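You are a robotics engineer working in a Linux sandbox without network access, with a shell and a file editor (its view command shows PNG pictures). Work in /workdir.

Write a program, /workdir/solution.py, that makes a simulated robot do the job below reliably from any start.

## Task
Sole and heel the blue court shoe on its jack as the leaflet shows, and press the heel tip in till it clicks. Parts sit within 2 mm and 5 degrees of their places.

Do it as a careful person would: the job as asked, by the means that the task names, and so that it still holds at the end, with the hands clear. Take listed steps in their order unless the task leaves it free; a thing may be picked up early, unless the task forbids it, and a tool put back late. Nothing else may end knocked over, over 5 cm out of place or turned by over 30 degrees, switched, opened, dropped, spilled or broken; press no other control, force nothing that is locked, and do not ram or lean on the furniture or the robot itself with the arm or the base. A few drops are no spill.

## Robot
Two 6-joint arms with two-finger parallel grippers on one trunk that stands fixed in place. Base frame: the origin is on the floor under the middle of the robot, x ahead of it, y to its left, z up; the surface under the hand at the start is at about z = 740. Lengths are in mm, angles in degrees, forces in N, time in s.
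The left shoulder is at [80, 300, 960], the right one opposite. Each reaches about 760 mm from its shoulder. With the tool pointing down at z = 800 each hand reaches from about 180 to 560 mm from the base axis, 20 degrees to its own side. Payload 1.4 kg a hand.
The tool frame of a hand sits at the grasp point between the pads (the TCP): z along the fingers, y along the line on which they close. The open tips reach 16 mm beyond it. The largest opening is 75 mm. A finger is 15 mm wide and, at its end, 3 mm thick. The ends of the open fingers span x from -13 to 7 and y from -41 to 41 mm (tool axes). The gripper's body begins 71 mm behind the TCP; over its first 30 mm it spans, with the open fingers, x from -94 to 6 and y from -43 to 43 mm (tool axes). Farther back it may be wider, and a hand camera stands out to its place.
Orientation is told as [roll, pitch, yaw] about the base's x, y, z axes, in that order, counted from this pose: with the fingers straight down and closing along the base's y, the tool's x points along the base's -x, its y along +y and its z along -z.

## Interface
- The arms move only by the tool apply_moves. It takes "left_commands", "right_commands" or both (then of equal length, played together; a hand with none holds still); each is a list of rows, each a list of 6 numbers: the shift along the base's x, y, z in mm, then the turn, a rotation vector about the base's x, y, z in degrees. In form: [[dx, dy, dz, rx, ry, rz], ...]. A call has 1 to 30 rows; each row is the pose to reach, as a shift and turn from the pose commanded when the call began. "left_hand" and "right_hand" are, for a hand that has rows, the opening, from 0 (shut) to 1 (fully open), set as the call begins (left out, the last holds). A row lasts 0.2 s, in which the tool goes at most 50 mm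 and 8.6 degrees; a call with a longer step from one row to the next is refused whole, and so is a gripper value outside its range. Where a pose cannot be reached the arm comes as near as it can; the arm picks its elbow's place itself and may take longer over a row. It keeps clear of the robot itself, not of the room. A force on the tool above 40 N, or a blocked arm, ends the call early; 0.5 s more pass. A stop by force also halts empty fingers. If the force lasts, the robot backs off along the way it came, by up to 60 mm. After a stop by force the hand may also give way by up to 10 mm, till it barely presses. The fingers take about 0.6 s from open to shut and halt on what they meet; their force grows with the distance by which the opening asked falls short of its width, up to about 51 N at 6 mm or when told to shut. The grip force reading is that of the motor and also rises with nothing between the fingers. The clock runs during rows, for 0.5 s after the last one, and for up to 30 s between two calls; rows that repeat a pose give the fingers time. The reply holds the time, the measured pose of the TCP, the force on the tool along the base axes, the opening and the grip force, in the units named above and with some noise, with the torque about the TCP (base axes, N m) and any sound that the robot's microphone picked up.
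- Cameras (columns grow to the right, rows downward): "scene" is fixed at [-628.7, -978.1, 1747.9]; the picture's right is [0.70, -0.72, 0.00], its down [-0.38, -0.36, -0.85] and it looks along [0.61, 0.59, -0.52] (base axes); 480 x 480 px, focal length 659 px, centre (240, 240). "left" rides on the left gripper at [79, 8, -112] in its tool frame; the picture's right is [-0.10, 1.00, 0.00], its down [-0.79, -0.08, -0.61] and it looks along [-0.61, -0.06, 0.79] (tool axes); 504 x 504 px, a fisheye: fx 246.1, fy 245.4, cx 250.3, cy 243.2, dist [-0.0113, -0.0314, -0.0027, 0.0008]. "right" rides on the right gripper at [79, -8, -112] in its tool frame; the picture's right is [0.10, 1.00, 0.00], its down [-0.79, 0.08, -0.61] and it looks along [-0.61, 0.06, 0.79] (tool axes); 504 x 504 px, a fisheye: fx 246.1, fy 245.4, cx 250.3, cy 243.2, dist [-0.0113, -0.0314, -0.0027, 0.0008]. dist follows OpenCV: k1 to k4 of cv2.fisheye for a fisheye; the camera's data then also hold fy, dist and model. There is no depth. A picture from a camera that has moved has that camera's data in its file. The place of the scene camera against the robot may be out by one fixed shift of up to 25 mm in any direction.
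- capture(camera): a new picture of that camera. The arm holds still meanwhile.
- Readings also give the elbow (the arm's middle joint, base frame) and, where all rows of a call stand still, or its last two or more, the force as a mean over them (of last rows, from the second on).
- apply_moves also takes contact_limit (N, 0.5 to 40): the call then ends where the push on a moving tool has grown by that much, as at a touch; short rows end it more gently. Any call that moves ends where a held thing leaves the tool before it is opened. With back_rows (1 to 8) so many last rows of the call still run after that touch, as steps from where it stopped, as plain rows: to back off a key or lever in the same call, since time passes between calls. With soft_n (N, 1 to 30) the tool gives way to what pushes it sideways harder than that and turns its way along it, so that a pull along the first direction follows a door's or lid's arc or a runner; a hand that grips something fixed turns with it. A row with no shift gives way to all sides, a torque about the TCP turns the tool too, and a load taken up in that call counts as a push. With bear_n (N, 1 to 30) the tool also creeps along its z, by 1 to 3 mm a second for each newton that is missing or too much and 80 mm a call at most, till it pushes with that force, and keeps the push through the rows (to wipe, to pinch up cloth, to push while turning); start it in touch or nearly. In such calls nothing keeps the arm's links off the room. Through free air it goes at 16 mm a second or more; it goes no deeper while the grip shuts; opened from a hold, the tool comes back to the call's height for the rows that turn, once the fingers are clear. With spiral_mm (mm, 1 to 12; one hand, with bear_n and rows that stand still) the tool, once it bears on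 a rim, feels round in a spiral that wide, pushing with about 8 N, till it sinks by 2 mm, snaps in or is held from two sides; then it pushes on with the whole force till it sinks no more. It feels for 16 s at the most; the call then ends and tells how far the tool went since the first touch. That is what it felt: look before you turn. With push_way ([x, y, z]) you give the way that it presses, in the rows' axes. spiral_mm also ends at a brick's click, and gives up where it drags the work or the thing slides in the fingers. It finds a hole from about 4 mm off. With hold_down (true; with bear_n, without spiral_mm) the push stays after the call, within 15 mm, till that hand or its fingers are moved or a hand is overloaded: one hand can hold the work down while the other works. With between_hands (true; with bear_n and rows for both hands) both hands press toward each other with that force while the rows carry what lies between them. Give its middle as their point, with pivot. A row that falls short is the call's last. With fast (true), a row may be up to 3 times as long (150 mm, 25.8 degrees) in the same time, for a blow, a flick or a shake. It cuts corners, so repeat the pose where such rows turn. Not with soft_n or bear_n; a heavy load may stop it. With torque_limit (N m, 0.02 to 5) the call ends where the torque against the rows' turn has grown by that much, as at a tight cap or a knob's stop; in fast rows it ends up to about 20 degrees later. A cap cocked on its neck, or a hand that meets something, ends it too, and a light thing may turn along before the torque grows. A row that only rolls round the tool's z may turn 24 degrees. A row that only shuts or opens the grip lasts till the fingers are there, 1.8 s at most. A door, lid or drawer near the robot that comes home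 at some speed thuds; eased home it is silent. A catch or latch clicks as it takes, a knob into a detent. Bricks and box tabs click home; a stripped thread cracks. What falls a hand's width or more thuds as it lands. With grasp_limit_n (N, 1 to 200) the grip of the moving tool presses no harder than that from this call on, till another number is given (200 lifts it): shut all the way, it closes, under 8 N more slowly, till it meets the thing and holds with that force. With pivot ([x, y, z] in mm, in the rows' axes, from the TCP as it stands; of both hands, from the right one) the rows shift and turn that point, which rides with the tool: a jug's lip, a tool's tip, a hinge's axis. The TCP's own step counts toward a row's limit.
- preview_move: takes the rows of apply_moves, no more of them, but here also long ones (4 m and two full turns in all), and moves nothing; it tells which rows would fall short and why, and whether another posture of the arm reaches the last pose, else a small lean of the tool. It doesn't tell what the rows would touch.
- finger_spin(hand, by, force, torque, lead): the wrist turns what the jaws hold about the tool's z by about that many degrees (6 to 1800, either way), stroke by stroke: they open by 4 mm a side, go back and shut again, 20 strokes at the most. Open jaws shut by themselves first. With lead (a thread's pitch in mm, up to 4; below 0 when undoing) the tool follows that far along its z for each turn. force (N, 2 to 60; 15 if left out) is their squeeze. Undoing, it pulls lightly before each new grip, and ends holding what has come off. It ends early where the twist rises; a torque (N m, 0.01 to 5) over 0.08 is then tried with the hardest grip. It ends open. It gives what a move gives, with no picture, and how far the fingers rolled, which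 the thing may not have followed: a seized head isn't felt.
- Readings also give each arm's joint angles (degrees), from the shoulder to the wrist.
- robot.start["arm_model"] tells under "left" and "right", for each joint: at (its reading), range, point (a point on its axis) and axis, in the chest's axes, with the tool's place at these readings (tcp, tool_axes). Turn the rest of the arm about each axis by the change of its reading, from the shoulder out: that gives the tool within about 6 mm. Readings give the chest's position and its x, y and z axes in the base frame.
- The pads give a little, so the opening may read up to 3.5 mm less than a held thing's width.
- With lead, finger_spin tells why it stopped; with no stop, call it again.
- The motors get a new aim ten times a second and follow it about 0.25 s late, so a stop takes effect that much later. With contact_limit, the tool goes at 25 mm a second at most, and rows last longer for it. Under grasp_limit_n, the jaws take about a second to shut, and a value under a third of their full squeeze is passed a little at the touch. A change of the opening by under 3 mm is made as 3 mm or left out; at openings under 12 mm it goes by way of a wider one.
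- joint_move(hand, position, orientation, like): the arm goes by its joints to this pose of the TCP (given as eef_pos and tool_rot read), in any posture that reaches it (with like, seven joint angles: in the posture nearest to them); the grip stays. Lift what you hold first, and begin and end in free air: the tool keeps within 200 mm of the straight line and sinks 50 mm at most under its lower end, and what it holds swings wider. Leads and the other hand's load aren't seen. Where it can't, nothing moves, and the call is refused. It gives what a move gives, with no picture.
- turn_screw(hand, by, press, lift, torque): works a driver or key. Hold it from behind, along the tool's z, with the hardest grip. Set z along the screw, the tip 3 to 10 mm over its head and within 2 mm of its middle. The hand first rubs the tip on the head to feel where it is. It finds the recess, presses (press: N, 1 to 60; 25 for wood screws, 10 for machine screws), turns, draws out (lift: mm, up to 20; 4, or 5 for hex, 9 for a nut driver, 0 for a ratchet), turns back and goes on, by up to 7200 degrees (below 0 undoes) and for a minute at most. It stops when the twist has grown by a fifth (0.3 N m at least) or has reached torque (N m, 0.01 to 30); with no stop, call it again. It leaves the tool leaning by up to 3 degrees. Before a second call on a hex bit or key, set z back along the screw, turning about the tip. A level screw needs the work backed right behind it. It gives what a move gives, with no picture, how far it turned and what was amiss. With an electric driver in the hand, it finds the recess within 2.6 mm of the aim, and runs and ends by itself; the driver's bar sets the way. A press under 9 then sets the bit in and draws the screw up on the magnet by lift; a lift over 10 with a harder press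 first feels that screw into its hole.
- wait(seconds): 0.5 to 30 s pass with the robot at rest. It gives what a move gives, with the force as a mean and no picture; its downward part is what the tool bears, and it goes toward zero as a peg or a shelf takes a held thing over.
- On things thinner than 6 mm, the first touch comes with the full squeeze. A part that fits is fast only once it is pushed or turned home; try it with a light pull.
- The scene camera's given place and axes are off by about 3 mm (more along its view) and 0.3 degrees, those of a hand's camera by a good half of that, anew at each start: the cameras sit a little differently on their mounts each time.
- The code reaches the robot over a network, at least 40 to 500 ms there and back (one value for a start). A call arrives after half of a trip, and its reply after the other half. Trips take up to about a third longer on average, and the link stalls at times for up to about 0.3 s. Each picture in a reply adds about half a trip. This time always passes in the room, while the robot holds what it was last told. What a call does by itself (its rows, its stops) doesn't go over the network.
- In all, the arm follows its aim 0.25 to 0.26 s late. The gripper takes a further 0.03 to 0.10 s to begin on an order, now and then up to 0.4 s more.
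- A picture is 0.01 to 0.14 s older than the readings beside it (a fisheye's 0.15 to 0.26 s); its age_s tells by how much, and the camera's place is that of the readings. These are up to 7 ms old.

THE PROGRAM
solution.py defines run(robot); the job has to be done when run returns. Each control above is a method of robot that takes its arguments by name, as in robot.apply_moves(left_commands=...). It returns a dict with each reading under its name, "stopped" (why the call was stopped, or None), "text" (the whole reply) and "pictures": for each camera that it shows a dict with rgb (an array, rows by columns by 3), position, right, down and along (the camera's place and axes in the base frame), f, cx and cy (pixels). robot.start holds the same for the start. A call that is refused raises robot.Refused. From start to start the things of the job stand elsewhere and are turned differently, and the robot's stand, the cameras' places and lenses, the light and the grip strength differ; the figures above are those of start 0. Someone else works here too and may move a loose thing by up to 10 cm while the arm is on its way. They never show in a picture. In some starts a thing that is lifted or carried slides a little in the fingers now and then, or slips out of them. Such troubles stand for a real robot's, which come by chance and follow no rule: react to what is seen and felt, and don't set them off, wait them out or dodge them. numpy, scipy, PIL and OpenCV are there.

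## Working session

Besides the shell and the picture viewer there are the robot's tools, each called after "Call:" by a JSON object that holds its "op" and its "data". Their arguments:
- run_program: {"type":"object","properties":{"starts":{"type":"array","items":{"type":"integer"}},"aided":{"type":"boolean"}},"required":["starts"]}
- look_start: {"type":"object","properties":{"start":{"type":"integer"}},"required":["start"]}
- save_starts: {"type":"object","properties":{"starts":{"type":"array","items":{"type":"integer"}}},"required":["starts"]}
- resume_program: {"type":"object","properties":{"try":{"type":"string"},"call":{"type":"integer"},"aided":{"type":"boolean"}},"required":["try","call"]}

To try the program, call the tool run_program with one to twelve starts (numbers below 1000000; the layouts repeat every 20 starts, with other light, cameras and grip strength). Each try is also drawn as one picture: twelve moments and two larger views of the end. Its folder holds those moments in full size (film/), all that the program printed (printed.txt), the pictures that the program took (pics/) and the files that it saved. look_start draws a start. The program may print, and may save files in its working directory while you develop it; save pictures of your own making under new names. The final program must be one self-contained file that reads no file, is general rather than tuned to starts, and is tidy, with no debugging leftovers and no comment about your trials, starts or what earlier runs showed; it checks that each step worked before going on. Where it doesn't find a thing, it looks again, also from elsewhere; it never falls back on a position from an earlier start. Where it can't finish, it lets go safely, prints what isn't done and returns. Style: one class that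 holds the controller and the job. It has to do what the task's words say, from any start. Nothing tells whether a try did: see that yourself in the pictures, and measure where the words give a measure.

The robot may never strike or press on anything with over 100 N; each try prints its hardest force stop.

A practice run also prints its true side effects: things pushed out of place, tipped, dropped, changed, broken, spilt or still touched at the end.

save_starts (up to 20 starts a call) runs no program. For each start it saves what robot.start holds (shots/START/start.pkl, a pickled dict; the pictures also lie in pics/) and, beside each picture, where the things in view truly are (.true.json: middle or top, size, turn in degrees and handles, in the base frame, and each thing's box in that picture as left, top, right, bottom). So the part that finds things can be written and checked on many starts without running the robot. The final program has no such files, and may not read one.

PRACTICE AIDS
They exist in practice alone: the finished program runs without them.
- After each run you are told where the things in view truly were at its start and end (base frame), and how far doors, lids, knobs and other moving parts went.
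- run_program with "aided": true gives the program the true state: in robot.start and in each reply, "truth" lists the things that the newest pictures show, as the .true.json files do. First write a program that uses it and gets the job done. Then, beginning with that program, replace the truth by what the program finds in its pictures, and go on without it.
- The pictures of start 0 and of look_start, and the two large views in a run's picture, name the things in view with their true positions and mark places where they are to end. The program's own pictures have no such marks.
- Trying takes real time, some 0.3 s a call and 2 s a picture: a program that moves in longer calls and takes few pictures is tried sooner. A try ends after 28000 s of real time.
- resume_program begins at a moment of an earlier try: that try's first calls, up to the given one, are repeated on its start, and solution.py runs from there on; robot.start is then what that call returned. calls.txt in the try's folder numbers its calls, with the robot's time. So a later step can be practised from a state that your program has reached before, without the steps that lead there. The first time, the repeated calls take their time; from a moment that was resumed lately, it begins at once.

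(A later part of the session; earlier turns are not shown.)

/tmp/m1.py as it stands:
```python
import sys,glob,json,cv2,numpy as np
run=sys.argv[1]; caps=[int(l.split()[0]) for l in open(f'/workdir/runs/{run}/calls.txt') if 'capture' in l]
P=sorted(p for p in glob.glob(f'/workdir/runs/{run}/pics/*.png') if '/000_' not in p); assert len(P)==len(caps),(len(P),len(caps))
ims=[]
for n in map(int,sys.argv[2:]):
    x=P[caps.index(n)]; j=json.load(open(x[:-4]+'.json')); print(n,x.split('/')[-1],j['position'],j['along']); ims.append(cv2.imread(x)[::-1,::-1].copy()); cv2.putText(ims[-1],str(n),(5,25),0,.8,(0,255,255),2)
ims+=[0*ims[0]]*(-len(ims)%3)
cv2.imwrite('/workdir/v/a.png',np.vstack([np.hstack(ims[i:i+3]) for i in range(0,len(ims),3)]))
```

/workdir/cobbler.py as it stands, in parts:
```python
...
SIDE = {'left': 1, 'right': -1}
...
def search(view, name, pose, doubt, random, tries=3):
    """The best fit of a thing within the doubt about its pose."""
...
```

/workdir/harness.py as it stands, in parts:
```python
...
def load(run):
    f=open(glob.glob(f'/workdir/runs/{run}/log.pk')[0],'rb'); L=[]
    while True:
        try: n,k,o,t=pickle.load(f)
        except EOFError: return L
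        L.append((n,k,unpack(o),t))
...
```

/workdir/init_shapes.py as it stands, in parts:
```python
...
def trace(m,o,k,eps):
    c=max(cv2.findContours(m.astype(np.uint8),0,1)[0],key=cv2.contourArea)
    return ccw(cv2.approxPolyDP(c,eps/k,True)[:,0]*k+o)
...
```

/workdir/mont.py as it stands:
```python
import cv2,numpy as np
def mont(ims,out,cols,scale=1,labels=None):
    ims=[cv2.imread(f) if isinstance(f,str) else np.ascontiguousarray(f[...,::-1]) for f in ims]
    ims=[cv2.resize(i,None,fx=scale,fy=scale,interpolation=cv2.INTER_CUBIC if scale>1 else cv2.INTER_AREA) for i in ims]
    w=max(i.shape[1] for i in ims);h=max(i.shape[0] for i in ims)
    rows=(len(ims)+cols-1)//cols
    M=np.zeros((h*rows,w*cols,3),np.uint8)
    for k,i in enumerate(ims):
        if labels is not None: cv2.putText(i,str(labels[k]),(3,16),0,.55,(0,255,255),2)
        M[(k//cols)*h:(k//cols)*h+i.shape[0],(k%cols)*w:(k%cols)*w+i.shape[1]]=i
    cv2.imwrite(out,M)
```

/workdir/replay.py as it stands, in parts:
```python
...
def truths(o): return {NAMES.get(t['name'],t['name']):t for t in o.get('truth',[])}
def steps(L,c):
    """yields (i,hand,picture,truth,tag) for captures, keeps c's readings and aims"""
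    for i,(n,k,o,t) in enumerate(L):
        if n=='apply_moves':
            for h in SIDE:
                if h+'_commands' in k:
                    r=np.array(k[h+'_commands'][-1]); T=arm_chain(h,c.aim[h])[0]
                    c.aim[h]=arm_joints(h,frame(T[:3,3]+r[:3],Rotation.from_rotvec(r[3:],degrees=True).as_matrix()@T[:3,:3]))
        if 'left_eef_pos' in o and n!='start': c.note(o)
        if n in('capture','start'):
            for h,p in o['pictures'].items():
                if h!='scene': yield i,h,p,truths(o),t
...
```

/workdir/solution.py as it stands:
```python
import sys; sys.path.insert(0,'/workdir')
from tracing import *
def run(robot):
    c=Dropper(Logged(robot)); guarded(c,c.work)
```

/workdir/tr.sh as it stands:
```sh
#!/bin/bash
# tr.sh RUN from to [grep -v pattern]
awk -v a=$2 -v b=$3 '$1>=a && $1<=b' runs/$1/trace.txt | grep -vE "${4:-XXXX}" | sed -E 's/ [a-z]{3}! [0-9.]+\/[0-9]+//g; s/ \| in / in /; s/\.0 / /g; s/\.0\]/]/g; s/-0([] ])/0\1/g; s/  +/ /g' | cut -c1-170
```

```bash
cd /workdir; cp /tmp/solution_023.py solution.py; for r in runs/025_*; do echo $r; grep -E "END|MISHAP|REPLY|DROP|RAKEPLAN|FETCH|OVERTIME|Error" $r/trace.txt | grep -v "dev drop" | cut -c1-150; done
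```

```text
runs/025_start200
34 FETCH shank [-60 202 -65] t0 h-2
50 DROP shank from [1 71 92]
51   REPLY ['heard: thud']
65 FETCH shank [-31 60 -94] t23 h-4
65 MISHAP no hand can take the shank
72 FETCH shank [-31 60 -95] t23 h-4
72 MISHAP no hand can take the shank
79 FETCH shank [-31 60 -94] t23 h-5
79 MISHAP no hand can take the shank
86 FETCH shank [-31 60 -95] t23 h-4
86 MISHAP no hand can take the shank
93 FETCH shank [-30 60 -95] t23 h-4
93 MISHAP no hand can take the shank
100 FETCH shank [-31 60 -95] t23 h-5
100 MISHAP no hand can take the shank
107 FETCH shank [-31 60 -95] t22 h-4
107 MISHAP no hand can take the shank
114 FETCH shank [-31 60 -94] t23 h-4
114 MISHAP no hand can take the shank
121 FETCH shank [-31 60 -95] t23 h-4
121 MISHAP no hand can take the shank
128 FETCH shank [-31 60 -94] t23 h-5
128 MISHAP no hand can take the shank
135 FETCH shank [-31 60 -94] t23 h-4
135 MISHAP no hand can take the shank
142 FETCH shank [-31 60 -95] t23 h-4
142 MISHAP no hand can take the shank
149 FETCH shank [-31 60 -94] t23 h-5
149 MISHAP no hand can take the shank
150 END clock 500.1 real 848
runs/025_start201
34 FETCH shank [-55 204 -65] t0 h-3
53 DROP shank from [2 91 81]
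68 FETCH shank [-49 53 -95] t23 h1
68 RAKEPLAN left [494 28 773] z [0.13 -0.70 -0.70] y [0.98 -0.03 0.21] stroke [-20 0 0] 10.3s
78 MISHAP the shank had to be raked clear
85 FETCH shank [-71 51 -95] t23 h4
85 RAKEPLAN left [474 27 772] z [0.06 -0.70 -0.71] y [0.99 -0.05 0.13] stroke [-20 0 0] 13.3s
95 MISHAP the shank had to be raked clear
102 FETCH shank [-94 51 -96] t23 h4
102 RAKEPLAN left [453 30 770] z [-0.07 -0.80 -0.60] y [0.99 -0.11 0.03] stroke [-20 0 0] 16.9s
105 MISHAP the shank is not seen where it was
112 FETCH shank [-93 51 -96] t24 h4
112 RAKEPLAN left [452 30 771] z [-0.01 -0.81 -0.59] y [0.99 -0.09 0.11] stroke [-20 0 0] 16.3s
115 MISHAP the shank is not seen where it was
122 FETCH shank [-93 51 -94] t23 h4
122 RAKEPLAN left [452 28 772] z [0.01 -0.76 -0.65] y [0.99 -0.09 0.13] stroke [-20 0 0] 9.5s
129 MISHAP the shank is not seen where it was
137 FETCH shank [-93 50 -95] t23 h4
137 RAKEPLAN left [453 27 772] z [-0.06 -0.71 -0.70] y [0.99 -0.11 0.03] stroke [-20 0 0] 17.4s
147 MISHAP the shank had to be raked clear
154 FETCH shank [-115 52 -95] t23 h2
154 RAKEPLAN left [434 25 773] z [0.04 -0.41 -0.91] y [-0.05 0.91 -0.41] stroke [-20 0 0] 18.9s
165 MISHAP the shank had to be raked clear
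172 FETCH shank [-141 50 -95] t23 h3
172 RAKEPLAN left [408 26 772] z [0.01 -0.53 -0.85] y [0.04 0.85 -0.52] stroke [-20 0 0] 22.7s
182 MISHAP the shank had to be raked clear
190 FETCH shank [-165 50 -96] t23 h3
190 MISHAP no hand can take the shank
197 FETCH shank [-165 50 -95] t23 h3
197 MISHAP no hand can take the shank
204 FETCH shank [-166 50 -94] t23 h3
204 MISHAP no hand can take the shank
211 FETCH shank [-166 50 -96] t23 h3
211 MISHAP no hand can take the shank
218 FETCH shank [-165 50 -95] t23 h3
218 MISHAP no hand can take the shank
219 END clock 774.2 real 1323
runs/025_start203
37 FETCH shank [-72 214 -65] t0 h4
50 DROP shank from [-33 81 68]
51   REPLY ['heard: thud']
66 FETCH shank [-55 80 -95] t23 h2
66 MISHAP no hand can take the shank
73 FETCH shank [-56 80 -94] t23 h2
73 MISHAP no hand can take the shank
80 FETCH shank [-56 80 -95] t23 h2
80 MISHAP no hand can take the shank
87 FETCH shank [-56 80 -95] t23 h2
87 MISHAP no hand can take the shank
94 FETCH shank [-56 79 -95] t23 h2
94 MISHAP no hand can take the shank
101 FETCH shank [-56 80 -95] t23 h2
101 MISHAP no hand can take the shank
108 FETCH shank [-56 80 -95] t23 h2
108 MISHAP no hand can take the shank
115 FETCH shank [-56 79 -94] t22 h2
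115 MISHAP no hand can take the shank
122 FETCH shank [-56 79 -94] t23 h2
122 MISHAP no hand can take the shank
129 FETCH shank [-56 79 -94] t23 h2
129 MISHAP no hand can take the shank
136 FETCH shank [-56 79 -95] t23 h2
136 MISHAP no hand can take the shank
143 FETCH shank [-56 79 -94] t23 h2
143 MISHAP no hand can take the shank
150 FETCH shank [-56 79 -95] t23 h2
150 MISHAP no hand can take the shank
151 END clock 667.5 real 1162
runs/025_start206
34 FETCH shank [-63 203 -65] t0 h4
54   REPLY ['stopped in row 4 (left hand): the held thing left the tool; the commanded pose is now the ']
54 MISHAP the shank has left the fingers
69 FETCH shank [-57 185 -77] t31 h15
90 FETCH shank [-63 203 -65] t0 h4
135 FETCH cork [-165 -98 -85] t0 h-4
151 DROP cork from [-170 -82 77]
152   REPLY ['heard: thud']
167 FETCH cork [-170 -83 -86] t0 h-2
167 RAKEPLAN right [443 16 774] z [0.52 0.51 -0.69] y [-0.25 0.86 0.44] stroke [-0 -20 0] 4.0s
177 MISHAP the cork had to be raked clear
184 FETCH cork [-171 -91 -86] t0 h2
184 RAKEPLAN right [448 9 774] z [0.23 0.46 -0.86] y [-0.12 0.89 0.44] stroke [-0 -20 0] 4.2s
194 MISHAP the cork had to be raked clear
201 FETCH cork [-173 -108 -86] t0 h-5
236 FETCH sole [-96 123 -62] t0 h3
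250 DROP sole from [-96 99 58]
251   REPLY ['heard: thud']
277 FETCH sole [-107 84 -79] t43 h7
277 RAKEPLAN left [455 179 812] z [0.65 -0.28 -0.70] y [0.43 0.90 0.04] stroke [17 -10 0] 5.6s
287 MISHAP the sole had to be raked clear
294 FETCH sole [-107 84 -80] t43 h7
294 RAKEPLAN left [453 180 811] z [0.80 -0.26 -0.54] y [0.31 0.95 0.00] stroke [17 -10 0] 1.7s
305 MISHAP the sole had to be raked clear
312 FETCH sole [-107 84 -80] t43 h7
312 RAKEPLAN left [464 179 813] z [0.03 0.02 -1.00] y [-0.52 0.85 0.00] stroke [17 -10 0] 2.2s
322 MISHAP the sole had to be raked clear
329 FETCH sole [-106 84 -80] t43 h7
329 RAKEPLAN left [459 185 810] z [0.28 -0.83 -0.48] y [0.96 0.23 0.17] stroke [17 -10 0] 2.6s
339 MISHAP the sole had to be raked clear
346 FETCH sole [-106 83 -79] t43 h6
346 RAKEPLAN left [512 184 797] z [0.13 -0.02 -0.99] y [-0.97 0.22 -0.13] stroke [-0 -20 0] 3.6s
357 MISHAP the sole had to be raked clear
364 FETCH sole [-101 73 -76] t52 h-7
364 RAKEPLAN left [640 151 784] z [0.16 -0.81 -0.56] y [0.98 0.09 0.15] stroke [-20 0 0] 0.5s
376 MISHAP the sole had to be raked clear
384 FETCH sole [-128 77 -78] t47 h-4
384 RAKEPLAN right [353 149 763] z [0.62 0.22 -0.75] y [-0.78 0.07 -0.62] stroke [20 0 0] 4.8s
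395 MISHAP the sole had to be raked clear
403 FETCH sole [-114 80 -78] t46 h0
403 RAKEPLAN right [364 153 770] z [0.58 0.26 -0.77] y [-0.70 -0.32 -0.63] stroke [20 0 0] 1.2s
415 MISHAP the sole had to be raked clear
423 FETCH sole [-96 83 -79] t43 h5
423 RAKEPLAN left [539 190 793] z [0.30 -0.78 -0.55] y [0.95 0.18 0.26] stroke [-10 -17 0] 1.8s
433 MISHAP the sole had to be raked clear
441 FETCH sole [-97 75 -77] t50 h-5
441 RAKEPLAN left [573 177 797] z [0.61 -0.29 -0.74] y [0.44 0.90 0.02] stroke [-17 -10 0] 1.0s
451 MISHAP the sole had to be raked clear
477 FETCH sole [-97 71 -76] t53 h-11
477 RAKEPLAN left [642 146 789] z [0.29 -0.76 -0.58] y [0.95 0.30 0.09] stroke [-20 0 0] 0.7s
487 MISHAP the sole had to be raked clear
495 FETCH sole [-124 73 -78] t48 h-9
495 RAKEPLAN left [617 148 788] z [0.10 -0.76 -0.64] y [0.99 0.01 0.13] stroke [-20 0 0] 1.0s
507 MISHAP the sole had to be raked clear
514 FETCH sole [-145 76 -80] t43 h-7
514 RAKEPLAN right [387 110 757] z [0.83 0.13 -0.54] y [-0.41 0.81 -0.43] stroke [17 10 0] 12.6s
525 MISHAP the sole had to be raked clear
526 END clock 1358.8 real 1891
runs/025_start215
34 FETCH shank [-52 204 -66] t0 h-0
71 DROP shank from [-30 77 76]
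72   REPLY ['heard: thud']
86 FETCH shank [-33 83 -88] t23 h-13
86 RAKEPLAN left [613 167 779] z [0.23 -0.49 -0.84] y [0.81 0.58 -0.11] stroke [-30 17 0] 7.3s
96 MISHAP the shank had to be raked clear
103 FETCH shank [-35 85 -87] t23 h-8
103 RAKEPLAN left [619 197 779] z [0.41 -0.58 -0.70] y [0.91 0.28 0.29] stroke [-20 0 0] 18.1s
113 MISHAP the shank had to be raked clear
120 FETCH shank [-58 86 -87] t23 h-12
120 RAKEPLAN left [589 171 779] z [0.38 -0.24 -0.89] y [-0.05 0.96 -0.28] stroke [-17 10 0] 10.1s
130 MISHAP the shank had to be raked clear
149 FETCH shank [-70 87 -89] t24 h-4
149 MISHAP no hand can take the shank
156 FETCH shank [-71 87 -88] t24 h-4
197 MISHAP the fingers do not get round the shank
204 FETCH shank [-70 86 -87] t23 h-5
245 MISHAP the fingers do not get round the shank
252 FETCH shank [-67 85 -87] t23 h-5
293 MISHAP the fingers do not get round the shank
300 FETCH shank [-65 85 -87] t24 h-6
341 MISHAP the fingers do not get round the shank
348 FETCH shank [-66 84 -86] t22 h-5
348 MISHAP no hand can take the shank
355 FETCH shank [-65 83 -87] t22 h-6
355 MISHAP no hand can take the shank
362 FETCH shank [-65 84 -87] t23 h-5
362 MISHAP no hand can take the shank
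369 FETCH shank [-65 84 -87] t23 h-5
369 MISHAP no hand can take the shank
376 FETCH shank [-68 84 -90] t22 h-5
376 RAKEPLAN left [592 195 776] z [0.10 -0.40 -0.91] y [0.99 0.16 0.03] stroke [-20 0 0] 22.5s
390 MISHAP the shank had to be raked clear
391 END clock 1096.1 real 1612
runs/025_start218
34 FETCH shank [-63 230 -65] t0 h2
44 MISHAP the shank is not seen where it was
51 FETCH shank [-63 230 -65] t0 h2
64 DROP shank from [-23 82 86]
65   REPLY ['heard: thud']
79 FETCH shank [-45 78 -94] t22 h-5
79 RAKEPLAN left [540 44 757] z [0.25 -0.41 -0.88] y [0.34 0.89 -0.32] stroke [17 10 0] 1.8s
89 MISHAP the shank had to be raked clear
96 FETCH shank [-41 85 -95] t23 h-12
96 RAKEPLAN left [649 64 770] z [0.34 -0.73 -0.59] y [0.94 0.31 0.16] stroke [-20 0 0] 1.1s
106 MISHAP the shank had to be raked clear
113 FETCH shank [-51 82 -95] t23 h-14
113 RAKEPLAN left [638 61 770] z [0.30 -0.72 -0.63] y [0.95 0.31 0.09] stroke [-20 0 0] 1.2s
123 MISHAP the shank had to be raked clear
131 FETCH shank [-63 77 -95] t23 h-18
131 RAKEPLAN left [624 53 770] z [0.38 -0.61 -0.70] y [0.90 0.41 0.13] stroke [-20 0 0] 1.0s
141 MISHAP the shank had to be raked clear
149 FETCH shank [-76 73 -94] t23 h-22
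149 MISHAP no hand can take the shank
156 FETCH shank [-76 73 -94] t23 h-22
156 MISHAP no hand can take the shank
163 FETCH shank [-77 74 -93] t22 h-22
163 MISHAP no hand can take the shank
170 FETCH shank [-76 73 -95] t23 h-22
170 MISHAP no hand can take the shank
177 FETCH shank [-76 73 -95] t23 h-22
177 MISHAP no hand can take the shank
184 FETCH shank [-76 73 -95] t23 h-22
184 MISHAP no hand can take the shank
191 FETCH shank [-76 73 -94] t23 h-22
191 MISHAP no hand can take the shank
198 FETCH shank [-76 73 -94] t23 h-22
198 MISHAP no hand can take the shank
199 END clock 518.9 real 833
```

```bash
cd /workdir; cat > /tmp/o2.py <<'E'
import sys,re,glob; sys.path.insert(0,'/workdir')
from replay import *
for p in sorted(glob.glob('/workdir/runs/01[3-9]*/trace.txt')+glob.glob('/workdir/runs/02*/trace.txt')):
    tx=open(p).read()
    if 'left the' not in tx: continue
    f=open(p.replace('trace.txt','log.pk'),'rb'); i=0; prev=None; pend=None; last={}
    while True:
        try: n,k,o,t=pickle.load(f)
        except EOFError: break
        tr=truths(o)
        if pend and pend in tr and n=='capture': print('    landed',tr[pend]['centre'],'tilt',tr[pend].get('tilt'),'shoe',last.get('shoe',{}).get('centre')); pend=None
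        if 'held thing left' in o.get('text',''):
            l=[x for x in o['text'].split('\n') if 'held thing left' in x][0]; h='left' if 'left hand' in l else 'right'
            m=re.search(r'^%d MISHAP the (\w+) has left'%i,tx,re.M); pend=m and m[1]
            print(p.split('/')[-2],i,pend,l[:30],'of',len(k.get(h+'_commands',[])),'moved',np.round(np.array(o[h+'_eef_pos'])-prev[h+'_eef_pos']),'was',last.get(pend,{}).get('centre'))
        if 'left_eef_pos' in o: prev=o
        last.update(tr); i+=1
E
python3 /tmp/o2.py; python3 /tmp/m1.py 025_start203 $(grep capture runs/025_start203/calls.txt | awk '$1>54 && $1<67{print $1}' | head -6)
```

```text
018_start43 140 sole stopped in row 4 (right hand): of 9 moved [ -2. -13. 105.] was [411.0, 52.0, 812.0]
    landed [385.0, 47.0, 782.0] tilt 0 shoe [425.0, -79.0, 830.0]
018_start44 256 heel stopped in row 6 (left hand):  of 6 moved [ 0. -0. 33.] was [520.0, -49.0, 764.0]
    landed [516.0, -55.0, 764.0] tilt 0 shoe [525.0, 71.0, 830.0]
018_start45 255 heel stopped in row 6 (right hand): of 6 moved [-2.  1. 34.] was [437.0, -231.0, 764.0]
    landed [427.0, -231.0, 764.0] tilt 0 shoe [375.0, -29.0, 830.0]
018_start56 152 sole stopped in row 5 (left hand):  of 9 moved [ 22. -29. 145.] was [414.0, 148.0, 814.0]
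    landed [419.0, 127.0, 782.0] tilt 0 shoe [425.0, 21.0, 830.0]
019_start67 99 shank stopped in row 2 (left hand):  of 11 moved [ 35. -55.  46.] was [507.0, 192.0, 810.0]
    landed [500.0, 194.0, 781.0] tilt 2 shoe [475.0, -29.0, 830.0]
021_start72 227 heel stopped in row 5 (right hand): of 6 moved [ 0. -0. 31.] was [447.0, -166.0, 764.0]
    landed [445.0, -168.0, 764.0] tilt 0 shoe [375.0, 21.0, 830.0]
021_start72 253 heel stopped in row 6 (right hand): of 6 moved [-0. -1. 35.] was [445.0, -169.0, 764.0]
    landed [429.0, -173.0, 764.0] tilt 0 shoe [375.0, 21.0, 830.0]
024_start138 232 tread stopped in row 5 (right hand): of 10 moved [-21.  18. 126.] was [575.0, -131.0, 788.0]
    landed [565.0, -117.0, 760.0] tilt 0 shoe [525.0, -29.0, 830.0]
025_start206 54 shank stopped in row 4 (left hand):  of 7 moved [ 38. -77.  64.] was [554.0, 273.0, 810.0]
    landed [561.0, 254.0, 767.0] tilt 31 shoe [525.0, 71.0, 830.0]
55 070_left.png [436.4, 11.7, 967.0] [0.4869, 0.2378, -0.8405]
57 072_left.png [410.8, -69.7, 946.3] [0.4875, 0.5182, -0.7027]
59 074_left.png [399.2, 111.5, 960.7] [0.6909, 0.0069, -0.7229]
61 077_left.png [407.9, 5.8, 961.8] [0.5122, 0.1794, -0.8399]
63 079_left.png [474.1, 132.7, 884.1] [-0.2134, -0.9664, -0.1437]
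65 082_left.png [350.3, 32.0, 926.7] [0.8871, -0.1642, -0.4314]
```

View /workdir/v/a.png

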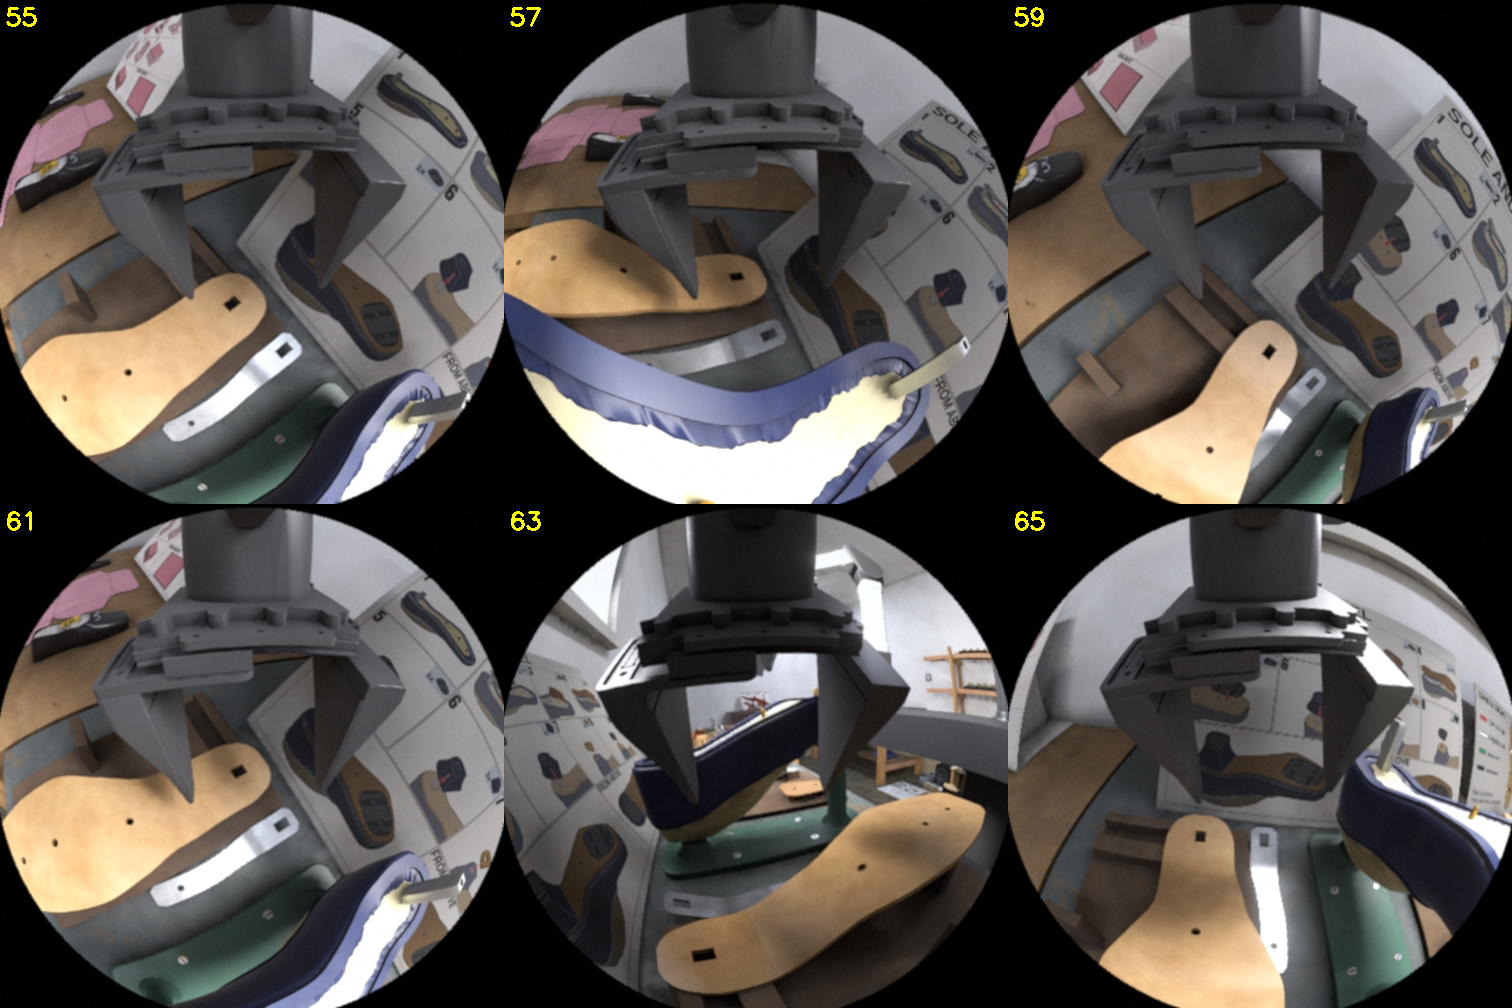

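```bash
cd /workdir; cat > /tmp/o3.py <<'E'
import sys,re,glob; sys.path.insert(0,'/workdir')
from replay import *
cnt=0
for p in sorted(glob.glob('/workdir/runs/01[89]*/trace.txt')+glob.glob('/workdir/runs/02*/trace.txt')):
    f=open(p.replace('trace.txt','log.pk'),'rb'); i=0; first={}; gone=set(); cnt+=1
    while True:
        try: n,k,o,t=pickle.load(f)
        except EOFError: break
        for nm,tr in truths(o).items():
            if 'centre' not in tr or nm in gone: continue
            c=np.array(tr['centre']); first.setdefault(nm,c)
            if np.linalg.norm(c-first[nm])>8:
                gone.add(nm); d=min(np.linalg.norm(c-o[h+'_eef_pos']) for h in SIDE) if 'left_eef_pos' in o else None
                if abs(c[2]-first[nm][2])<15 and 'strap' not in nm: print(p.split('/')[-2],i,nm,first[nm],'->',c,'shoe',first.get('shoe'))
        i+=1
print(cnt)
E
python3 /tmp/o3.py
```

```text
018_start45 255 heel [ 437. -231.  764.] -> [ 427. -231.  764.] shoe [375. -29. 830.]
018_start56 447 leaflet [646.  20. 873.] -> [647. 685. 873.] shoe [425.  21. 830.]
019_start61 123 leaflet [596. -30. 873.] -> [597. 635. 873.] shoe [375. -29. 830.]
019_start67 514 tip [ 560. -247.  756.] -> [ 552. -249.  756.] shoe [475. -29. 830.]
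019_start70 257 heel [ 310. -305.  756.] -> [ 340. -303.  756.] shoe [375. -29. 830.]
019_start79 123 leaflet [596. -30. 873.] -> [597. 635. 873.] shoe [375. -29. 830.]
021_start60 314 tip [ 321. -311.  750.] -> [ 348. -298.  750.] shoe [425. -29. 830.]
021_start61 119 leaflet [596. -30. 873.] -> [597. 635. 873.] shoe [375. -29. 830.]
021_start63 127 leaflet [646. -96. 873.] -> [647. 585. 873.] shoe [425. -79. 830.]
021_start67 305 leaflet [696. -30. 873.] -> [701. -23. 873.] shoe [475. -29. 830.]
021_start72 253 heel [ 447. -165.  764.] -> [ 429. -173.  764.] shoe [375.  21. 830.]
021_start76 544 parts board [ 425. -138.  752.] -> [ 429. -148.  752.] shoe [425.  21. 830.]
021_start76 600 shoe [425.  21. 830.] -> [430.  42. 834.] shoe [425.  21. 830.]
021_start79 124 leaflet [596. -30. 873.] -> [597. 635. 873.] shoe [375. -29. 830.]
025_start200 20 leaflet [646. -30. 873.] -> [647. 635. 873.] shoe [425. -29. 830.]
025_start201 133 sole [369.  97. 782.] -> [361. 102. 782.] shoe [375. -29. 830.]
025_start206 80 sole [520. 192. 782.] -> [518. 203. 782.] shoe [525.  71. 830.]
025_start206 80 sole rest [518. 217. 770.] -> [517. 229. 770.] shoe [525.  71. 830.]
025_start215 338 sole rest [475. 270. 770.] -> [482. 266. 770.] shoe [475. 121. 830.]
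45
```

```bash
cd /workdir; ./tr.sh 025_start206 167 204 "travel|identify|CONFIRM|RETREAT|FIND|ADVANCE"; ./tr.sh 025_start206 69 92 "travel|identify|CONFIRM|RETREAT|FIND|ADVANCE"
```

```text
167 look r sho 0.73/28 cor 0.86/130 | at [447 -12 759] t0 h-1 | T [447 -13 759] t0 h-2
167 FETCH cork [-170 -83 -86] t0 h-2
167 RAKE cork
167 RAKEPLAN right [443 16 774] z [0.52 0.51 -0.69] y [-0.25 0.86 0.44] stroke [0 -20 0] 4.0s
168 fingers r 0 -> 0 38.8
170 look r cor 0.87/119 | at [446 -12 759] t0 h-1 | T [447 -13 759] t0 h-2
171 glide r [-0.2 0.4 -0.4]
172 look r cor 0.93/124 | at [446 -12 759] t0 h-1 | T [447 -13 759] t0 h-2
173 glide r [-1.7 -0.5 -1.4]
174 look r cor 0.91/125 | at [446 -12 759] t0 h-1 | T [447 -13 759] t0 h-2
175 glide r [0 0.8 -0.3]
176 slide r [0 -26.8 -1.7] miss [-3.6 2.4 -1.6] F [1 1 0]
177 slide r [-23.2 -22.8 31.1] miss [-2.1 1.2 -1.5] F [0 1 -1]
177 MISHAP the cork had to be raked clear
179 look r sho 0.76/64 | | T [446 -22 759] t0 h2
181 look r | | T [446 -22 759] t0 h2
183 look r sho 0.75/52 | | T [446 -22 759] t0 h2
184 look r sho 0.78/51 cor 0.93/160 | at [446 -21 759] t0 h2 | T [446 -22 759] t0 h2
184 FETCH cork [-171 -91 -86] t0 h2
184 RAKE cork
184 RAKEPLAN right [448 9 774] z [0.23 0.46 -0.86] y [-0.12 0.89 0.44] stroke [0 -20 0] 4.2s
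185 fingers r 0 -> 0 39.4
187 look r sho 0.64/16 cor 0.81/139 | at [446 -20 759] t0 h2 | T [446 -22 759] t0 h2
188 glide r [-0.7 -1.4 -1]
189 look r sho 0.79/19 cor 0.80/146 | at [446 -20 759] t0 h2 | T [446 -22 759] t0 h2
190 glide r [-0.5 0.6 0.3]
191 look r sho 0.72/19 cor 0.80/150 | at [446 -20 759] t0 h2 | T [446 -22 759] t0 h2
192 glide r [-1.2 0.9 0.6]
193 slide r [1.2 -26.9 -2.6] miss [-3 5.2 -0.1] F [2 2 0]
194 slide r [-10.6 -20.6 38.6] miss [-0.7 1.1 -2.5] F [2 2 -1]
194 MISHAP the cork had to be raked clear
196 look r sho 0.63/66 | | T [444 -38 759] t0 h-5
198 look r sho 0.71/35 | | T [444 -38 759] t0 h-5
200 look r sho 0.66/24 | | T [444 -38 759] t0 h-5
201 look r sho 0.61/24 cor 0.86/151 | at [443 -37 759] t0 h-5 | T [444 -38 759] t0 h-5
201 FETCH cork [-173 -108 -86] t0 h-5
202 PICK cork left way [0.50 -0.03 -0.87] close [0.05 1.00 0.00] at [-147 1 43] width 58.3
204 look l sho 0.65/26 cor 0.89/145 | at [443 -37 759] t0 h-5 | T [444 -38 759] t0 h-5
69 look l sha 0.84/191 | at [559 257 767] t31 h15 | T [561 254 767] t31 h15
69 FETCH shank [-57 185 -77] t31 h15
69 PICK shank left way [0.04 0.02 -1.00] close [-0.04 1.00 0.02] at [-68 -4 18] width 19.2
71 look l sho 0.58/46 sha 0.92/198 | at [559 257 767] t31 h15 | T [561 254 767] t31 h15
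72 glide l [-1.8 -0.7 0.1]
73 look l sho 0.75/39 sha 0.93/194 | at [559 257 767] t31 h15 | T [561 254 767] t31 h15
74 fingers l 30.2 -> 30.4 0.1
75 glide l [0 0.9 -0.9]
76 look l sho 0.81/35 sha 0.93/128 | at [559 257 767] t31 h15 | T [561 254 767] t31 h15
77 glide l [-0.2 1.7 0.2]
78 look l sho 0.84/23 sha 0.92/116 | at [559 257 767] t31 h15 | T [561 254 767] t31 h15
79 fingers l 0 -> 18.7 51.2
80 slide l [-0.4 22.3 35] miss [-1.6 -5.3 -4.7] F [0 -2 -1]
81 look l sho 0.64/46 sha 0.89/157 in [0 0.2 -0.1] [0 0 -2] | T [559 270 797] t30 h13
81 SET_DOWN shank
83 look l sho 0.68/78 sha 0.92/157 in [0 0.3 -0.1] [0 0 -2] | T [554 278 822] t1 h5
84 glide l [-1.7 0 -3.5]
85 look l sho 0.65/42 sha 0.95/156 in [0 0.2 -0.2] [0 0 -2] | T [551 273 796] t1 h4
86 glide l [-3.1 -0.6 -3.6]
87 slide l [3.1 0.6 -6.4] miss [0.4 -0.3 3.5] F [4 0 3]
87 RELEASE shank
88 fingers l 29.7 -> 29.6 0.0
89 slide l [0 0 35] miss [1 0.5 0.1] F [0 0 0]
90 look l sho 0.67/81 sha 0.95/175 | at [553 275 779] t0 h4 | T [554 272 780] t0 h4
90 FETCH shank [-63 203 -65] t0 h4
90 PICK shank left way [0.46 0.03 -0.89] close [-0.04 1.00 0.02] at [-67 -4 20] width 19.2
92 look l sho 0.72/82 sha 0.90/133 | at [553 275 779] t0 h4 | T [554 272 780] t0 h4
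```

```bash
cd /workdir; ls; wc -l src/* cobbler.py solution.py; cat src/e_d_plan.py
```

```text
__pycache__
ba2.py
build.py
cam.py
cobbler.py
core.py
dev.py
devmoves.py
devplan.py
devplan2.py
devstate.py
devview.py
dropper.py
ds13.py
ds17.py
exp_arm.py
exp_press.py
explore_lib.py
fake.py
fingerfit.py
harness.py
idtest.py
init_shapes.py
k17.py
kfit.py
kin.py
mkconf.py
mkdet.py
model0.pkl
model1.pkl
mont.py
offfit.py
old_class.py
pics
reest.py
refit.py
replay.py
runs
sfm.py
shapes.py
shots
show.py
solution.py
src
start0
sub.py
svtest.py
tables.py
tr.sh
tracing.py
v
wrapper.py
      0 src/__pycache__
    150 src/a_geometry.py
     69 src/b_a_tables.py
    136 src/b_b_shapes.py
    317 src/c_vision.py
     82 src/d_a_space.py
     50 src/d_b_grips.py
    249 src/e_a_state.py
    239 src/e_b_motion.py
    139 src/e_c_find.py
    151 src/e_d_plan.py
    301 src/e_e_job.py
   1883 cobbler.py
   1812 solution.py
   5578 total

    # ------------------------------------------------------------ choosing hands and grips

    def finger_gaps(self, name, pose, grips):
        """For grips on a part at this pose, how far the open fingers stay from the floors and from other things."""
        points, others = carry(pose @ grips.poses, finger_points(grips.widths + 11)), set(BOXES) - {name, *FLOORS}
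        floor, middle = self.distance(points, FLOORS).min(-1), MESH[name].middle
        if np.linalg.norm(carry(pose, middle) - carry(self.pose('shoe'), middle)) < 15:
            floor, others = np.minimum(floor, np.ptp(FACES[name]) - GRIPS[name][0]), others - {'shoe', *self.done}
        return floor, self.distance(points, others).min(-1)

    def repeats(self, hand, T):
        """How often the hand has already tried about each of these tool poses with the part at hand."""
        return sum(((np.linalg.norm(T[:, :3, 3] - old[:3, 3], axis=1) < 20) & ((T * old)[:, :3, :3].sum((1, 2)) > 2.95)
                    for tried, old in self.attempts if tried == hand), np.zeros(len(T)))

    def grip_costs(self, hand, name, grips, pose, lift, slack=0):
        """What it costs to hold a part by each grip at this pose and above it; infinite where the hand cannot."""
        T = pose @ grips.poses
        q = arm_joints(hand, np.array([T, frame(lift * rise(T)) @ T]))
        room, repeats, costs = self.room(hand, q).min(0), self.repeats(hand, T), np.full(len(T), np.inf)
        i = np.flatnonzero((room > 2.5 - slack) & (rise(T)[:, 2] > .6) & (T[:, 2, 2] < 0) & (repeats < 4))
        if len(i):
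            body = self.free_space(*arm_balls(hand, q[:, i], hand_balls(hand))).min(0)
            floor, other = self.finger_gaps(name, pose, Record(poses=grips.poses[i], widths=grips.widths[i]))
            wants = (2 - room[i] / 6, 2 - body / 9, 2 - other / 2, np.minimum(2, 1 - floor / 2), 2 - q[0, i, 2] / .55, 4 * T[i, 2, 1])
            possible = (body > 5 - slack) & (other > .5 - slack) & (floor > 2 - GRIPS[name][0] - slack)
            costs[i] = np.where(possible, sum(np.maximum(0, want) ** 2 for want in wants[:-1]) + wants[-1] ** 2, np.inf)
        return costs + 4 * repeats ** 2

    def stops(self, name):
        """Places to put a part down for a new grip: the thing that it then sits on (None: a stand), its pose there, a cost."""
        spins, points = turn(Z, np.arange(0, 360, 30)), MESH[name].points
        if name == 'tip':
            stops = [('holder', spin, 12) for spin in spins if 'holder' in self.poses]
            stances, cost = turn(Y, STANCES[name][1]) @ spins[::3], 30
        else:
            stops = [(None, self.homes[name], 12)] if name in self.homes else []
            stances, cost = [] if name in BENT else [np.eye(4)], 12
        for spot, spin, stance in product(BOARD_SPOTS, spins, stances):
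            lying = frame([*-carry(stance, core_of(name))[:2], -carry(stance, points)[:, 2].min()]) @ stance
            T = self.fixtures['board'] @ frame(spot) @ spin @ lying
            if self.distance(carry(T, points[::5]) + 5 * Z, set(BOXES) - {name}).min() > 4:
                stops.append((None, T, cost))
        return stops

    def targets(self, name):
        """Where a part can be brought, each with the cost of going on from there: first its place, then the stops."""
        grips = HOLDS[name]
        place = Record(base='shoe', seat=np.eye(4), pose=self.pose('shoe'), lift=GUIDES[name][1][0] + 15, cost=0)
        final = {hand: grips.costs + self.grip_costs(hand, name, grips, place.pose, place.lift) for hand in SIDE}
        targets = [place]
        for base, seat, cost in self.stops(name):
            pose = self.pose(base) @ seat if base else seat
            cost += 6 * self.detours.count(base) ** 2
            cost += min((final[hand] + self.grip_costs(hand, name, grips, pose, 45)).min() for hand in SIDE)
            targets += [Record(base=base, seat=seat, pose=pose, lift=40, cost=cost)] if np.isfinite(cost) else []
        return targets

    def onward(self, hand, name, grips, targets, slack=0):
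        """The cost of getting a part to the shoe, for each target and each grip."""
        return np.array([target.cost + self.grip_costs(hand, name, grips, target.pose, target.lift, slack) for target in targets])

    def meeting(self, name, giver, grip, width, onward):
        """How the other hand can best take over a part that is held so: the cost, the part's pose and the new grip."""
        taker, grips, draw, n = OTHER[giver], HOLDS[name], self.random.uniform, 5000
        theirs = inverse(grip) @ grips.poses @ frame(np.outer([0, -12, -25], Z))[:, None]
        apart = np.minimum(finger_distance(carry(theirs, finger_points(grips.widths + 5, 9)), width + 5),
                           finger_distance(carry(inverse(theirs), finger_points(width + 5, 9)), grips.widths[:, None] + 5)).min((0, 2))
        costs = np.where(apart > 4, 15 + onward + grips.costs + np.maximum(0, 2 - apart / 5) ** 2, np.inf)
        chosen = np.argsort(costs)[:16]
        over = self.pose('shoe')[:3, 3] * [1, .3, 0]
        T = (frame(over + draw([-190, -150, 830], [-40, 150, 1040], (n, 3))) @ turn(Z, draw(-180, 180, n))
             @ turn(Y, draw(-130, 60, n)) @ turn(X, draw(-12, 12, n)) @ DOWN)
        backs = frame(np.outer([0, -50], Z))
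        room = self.room(taker, arm_joints(taker, T[:, None] @ backs)).min(1)
        good = np.flatnonzero(room > 5)
        good = good[self.free_space(*self.arm(taker, T[good])) > 25]
        poses = T[good, None] @ inverse(grips.poses[chosen])
        room = np.minimum(room[good, None], self.room(giver, arm_joints(giver, (poses @ grip)[..., None, :, :] @ backs)).min(-1))
        total = np.where(room > 5, costs[chosen] + np.maximum(0, 2.5 - room / 10) ** 2 + (T[good, None, 2, 3] - 830) / 100, np.inf)
        for i, j in np.transpose(np.unravel_index(np.argsort(total, None)[:200], total.shape)):
            if np.isfinite(total[i, j]):
                tools = {taker: T[good[i]], giver: poses[i, j] @ grip}
                bodies = {hand: arm_balls(hand, arm_joints(hand, tools[hand]), hand_balls(hand)) for hand in SIDE}
                if (min(arm_gap(self.arm(hand, tools[hand]), bodies[OTHER[hand]]) for hand in SIDE) > 20
                        and self.free_space(*self.arm(giver, tools[giver] @ backs)).min() > 25):
                    return total[i, j], poses[i, j], chosen[j]
        return np.inf, None, None

    def choose_pick(self, name):
        """The least cost of getting a lying part to the shoe, with the hand and the number of the grip."""
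        grips, targets = HOLDS[name], self.targets(name)
        now = {hand: grips.costs + self.grip_costs(hand, name, grips, self.pose(name), 45) for hand in SIDE}
        later = {hand: self.onward(hand, name, grips, targets).min(0) for hand in SIDE}
        options = [((now[hand] + later[hand]).min(), hand, (now[hand] + later[hand]).argmin()) for hand in SIDE]
        if min(options)[0] > 40:
            for hand in SIDE:
                order = np.argsort(now[hand])[:np.isfinite(now[hand]).sum()]
                for k in [order[n * (n + 1) // 2] for n in range(11) if n * (n + 1) // 2 < len(order)]:
                    cost = self.meeting(name, hand, grips.poses[k], grips.widths[k], later[OTHER[hand]])[0]
                    options.append((now[hand][k] + min(cost, 150), hand, k))
        return min(options)

    def slant(self, name, T):
        """The way up from a grip, leaning away from the shoe as far as the wide open fingers need."""
        shoe = self.pose('shoe')
        ways = rise(T) + np.outer([0, .15, .3, .45, .6], shoe[:3, 1] * np.sign(carry(inverse(shoe), T[:3, 3])[1]))
        points = carry(T, finger_points(75, 7)) + np.multiply.outer([25, 35, 45], ways)[..., None, :]
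        return ways[np.minimum(self.distance(points, set(BOXES) - {name, *FLOORS}).min((0, 2)), 6).argmax()]

    def strokes(self, name):
        """Level shifts by which a lying part could slide to a freer spot on the bench, the most useful first."""
        pose, grips, rated = self.pose(name), HOLDS[name], []
        points, middle = carry(pose, MESH[name].points[::5]), self.middle(name)
        for length, angle in product((20, 35, 55), range(0, 360, 30)):
            stroke = carry(turn(Z, angle), length * X)
            gaps = self.distance(points + np.linspace(0, stroke, 5)[:, None], set(BOXES) - {name}).min(1)
            along, across, height = carry(inverse(self.pose('shoe')), middle + stroke)
            if gaps.min() > min(gaps[0], 0) - 1.5 and along > -200 and height < -20:
                cost = min((grips.costs + self.grip_costs(hand, name, grips, frame(stroke) @ pose, 45)).min() for hand in SIDE)
                rated.append((min(cost, 100) + (length - abs(across)) / 5 + length / 10, stroke))
        return [stroke for _, stroke in sorted(rated, key=lambda entry: entry[0])]

    def choose_rake(self, name):
        """A hand, the pose in which its shut fingers stand just behind a part, and the stroke that draws it clear."""
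        points, middle, fingers = carry(self.pose(name), MESH[name].points), self.middle(name), finger_points(0, 7)
        draw, n = self.random.uniform, 3000
        for stroke in self.strokes(name)[:12]:
            way = unit(stroke)
            rim = points[np.abs((points - middle) @ np.cross(Z, way)) < 8]
            rim = rim[rim @ way < (rim @ way).min() + 3]
            T = turn(Z, draw(-120, 120, n)) @ turn(Y, draw(-60, 35, n)) @ turn(X, draw(-40, 40, n)) @ DOWN
            tips = carry(T, fingers)
            T[:, :3, 3] = [*rim[:, :2].mean(0), rim[:, 2].min()] - RAKE_GAP * way - tips[np.arange(n), tips[..., 2].argmin(1)]
            steep = finger_distance(carry(inverse(T), points[::3]), 0).min(1)
            path = frame(np.linspace(0, stroke + RAKE_GAP * way, 3))[:, None, None] @ T[:, None] @ frame(np.outer([0, -22, -45], Z))
            options = []
            for hand in SIDE:
                q = arm_joints(hand, path)
                i = np.flatnonzero((steep > 1.5) & (self.room(hand, q).min((0, 2)) > 3))
                if len(i):
                    tips = carry(path[:, i], fingers)
                    gap = np.min([self.free_space(*arm_balls(hand, q[:, i], hand_balls(hand))),
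                                  self.distance(tips, set(BOXES) - {name, *FLOORS}).min(-1),
                                  self.distance(tips, FLOORS).min(-1) + 12], (0, 1, 3))
                    options += [(min(steep[k], 5) + min(g, 10) / 2, hand, k) for k, g in zip(i, gap) if g > 4]
            if options:
                _, hand, k = max(options)
                return hand, T[k], stroke
        raise RuntimeError('no hand can take the %s' % name)wc: src/__pycache__: Is a directory
```

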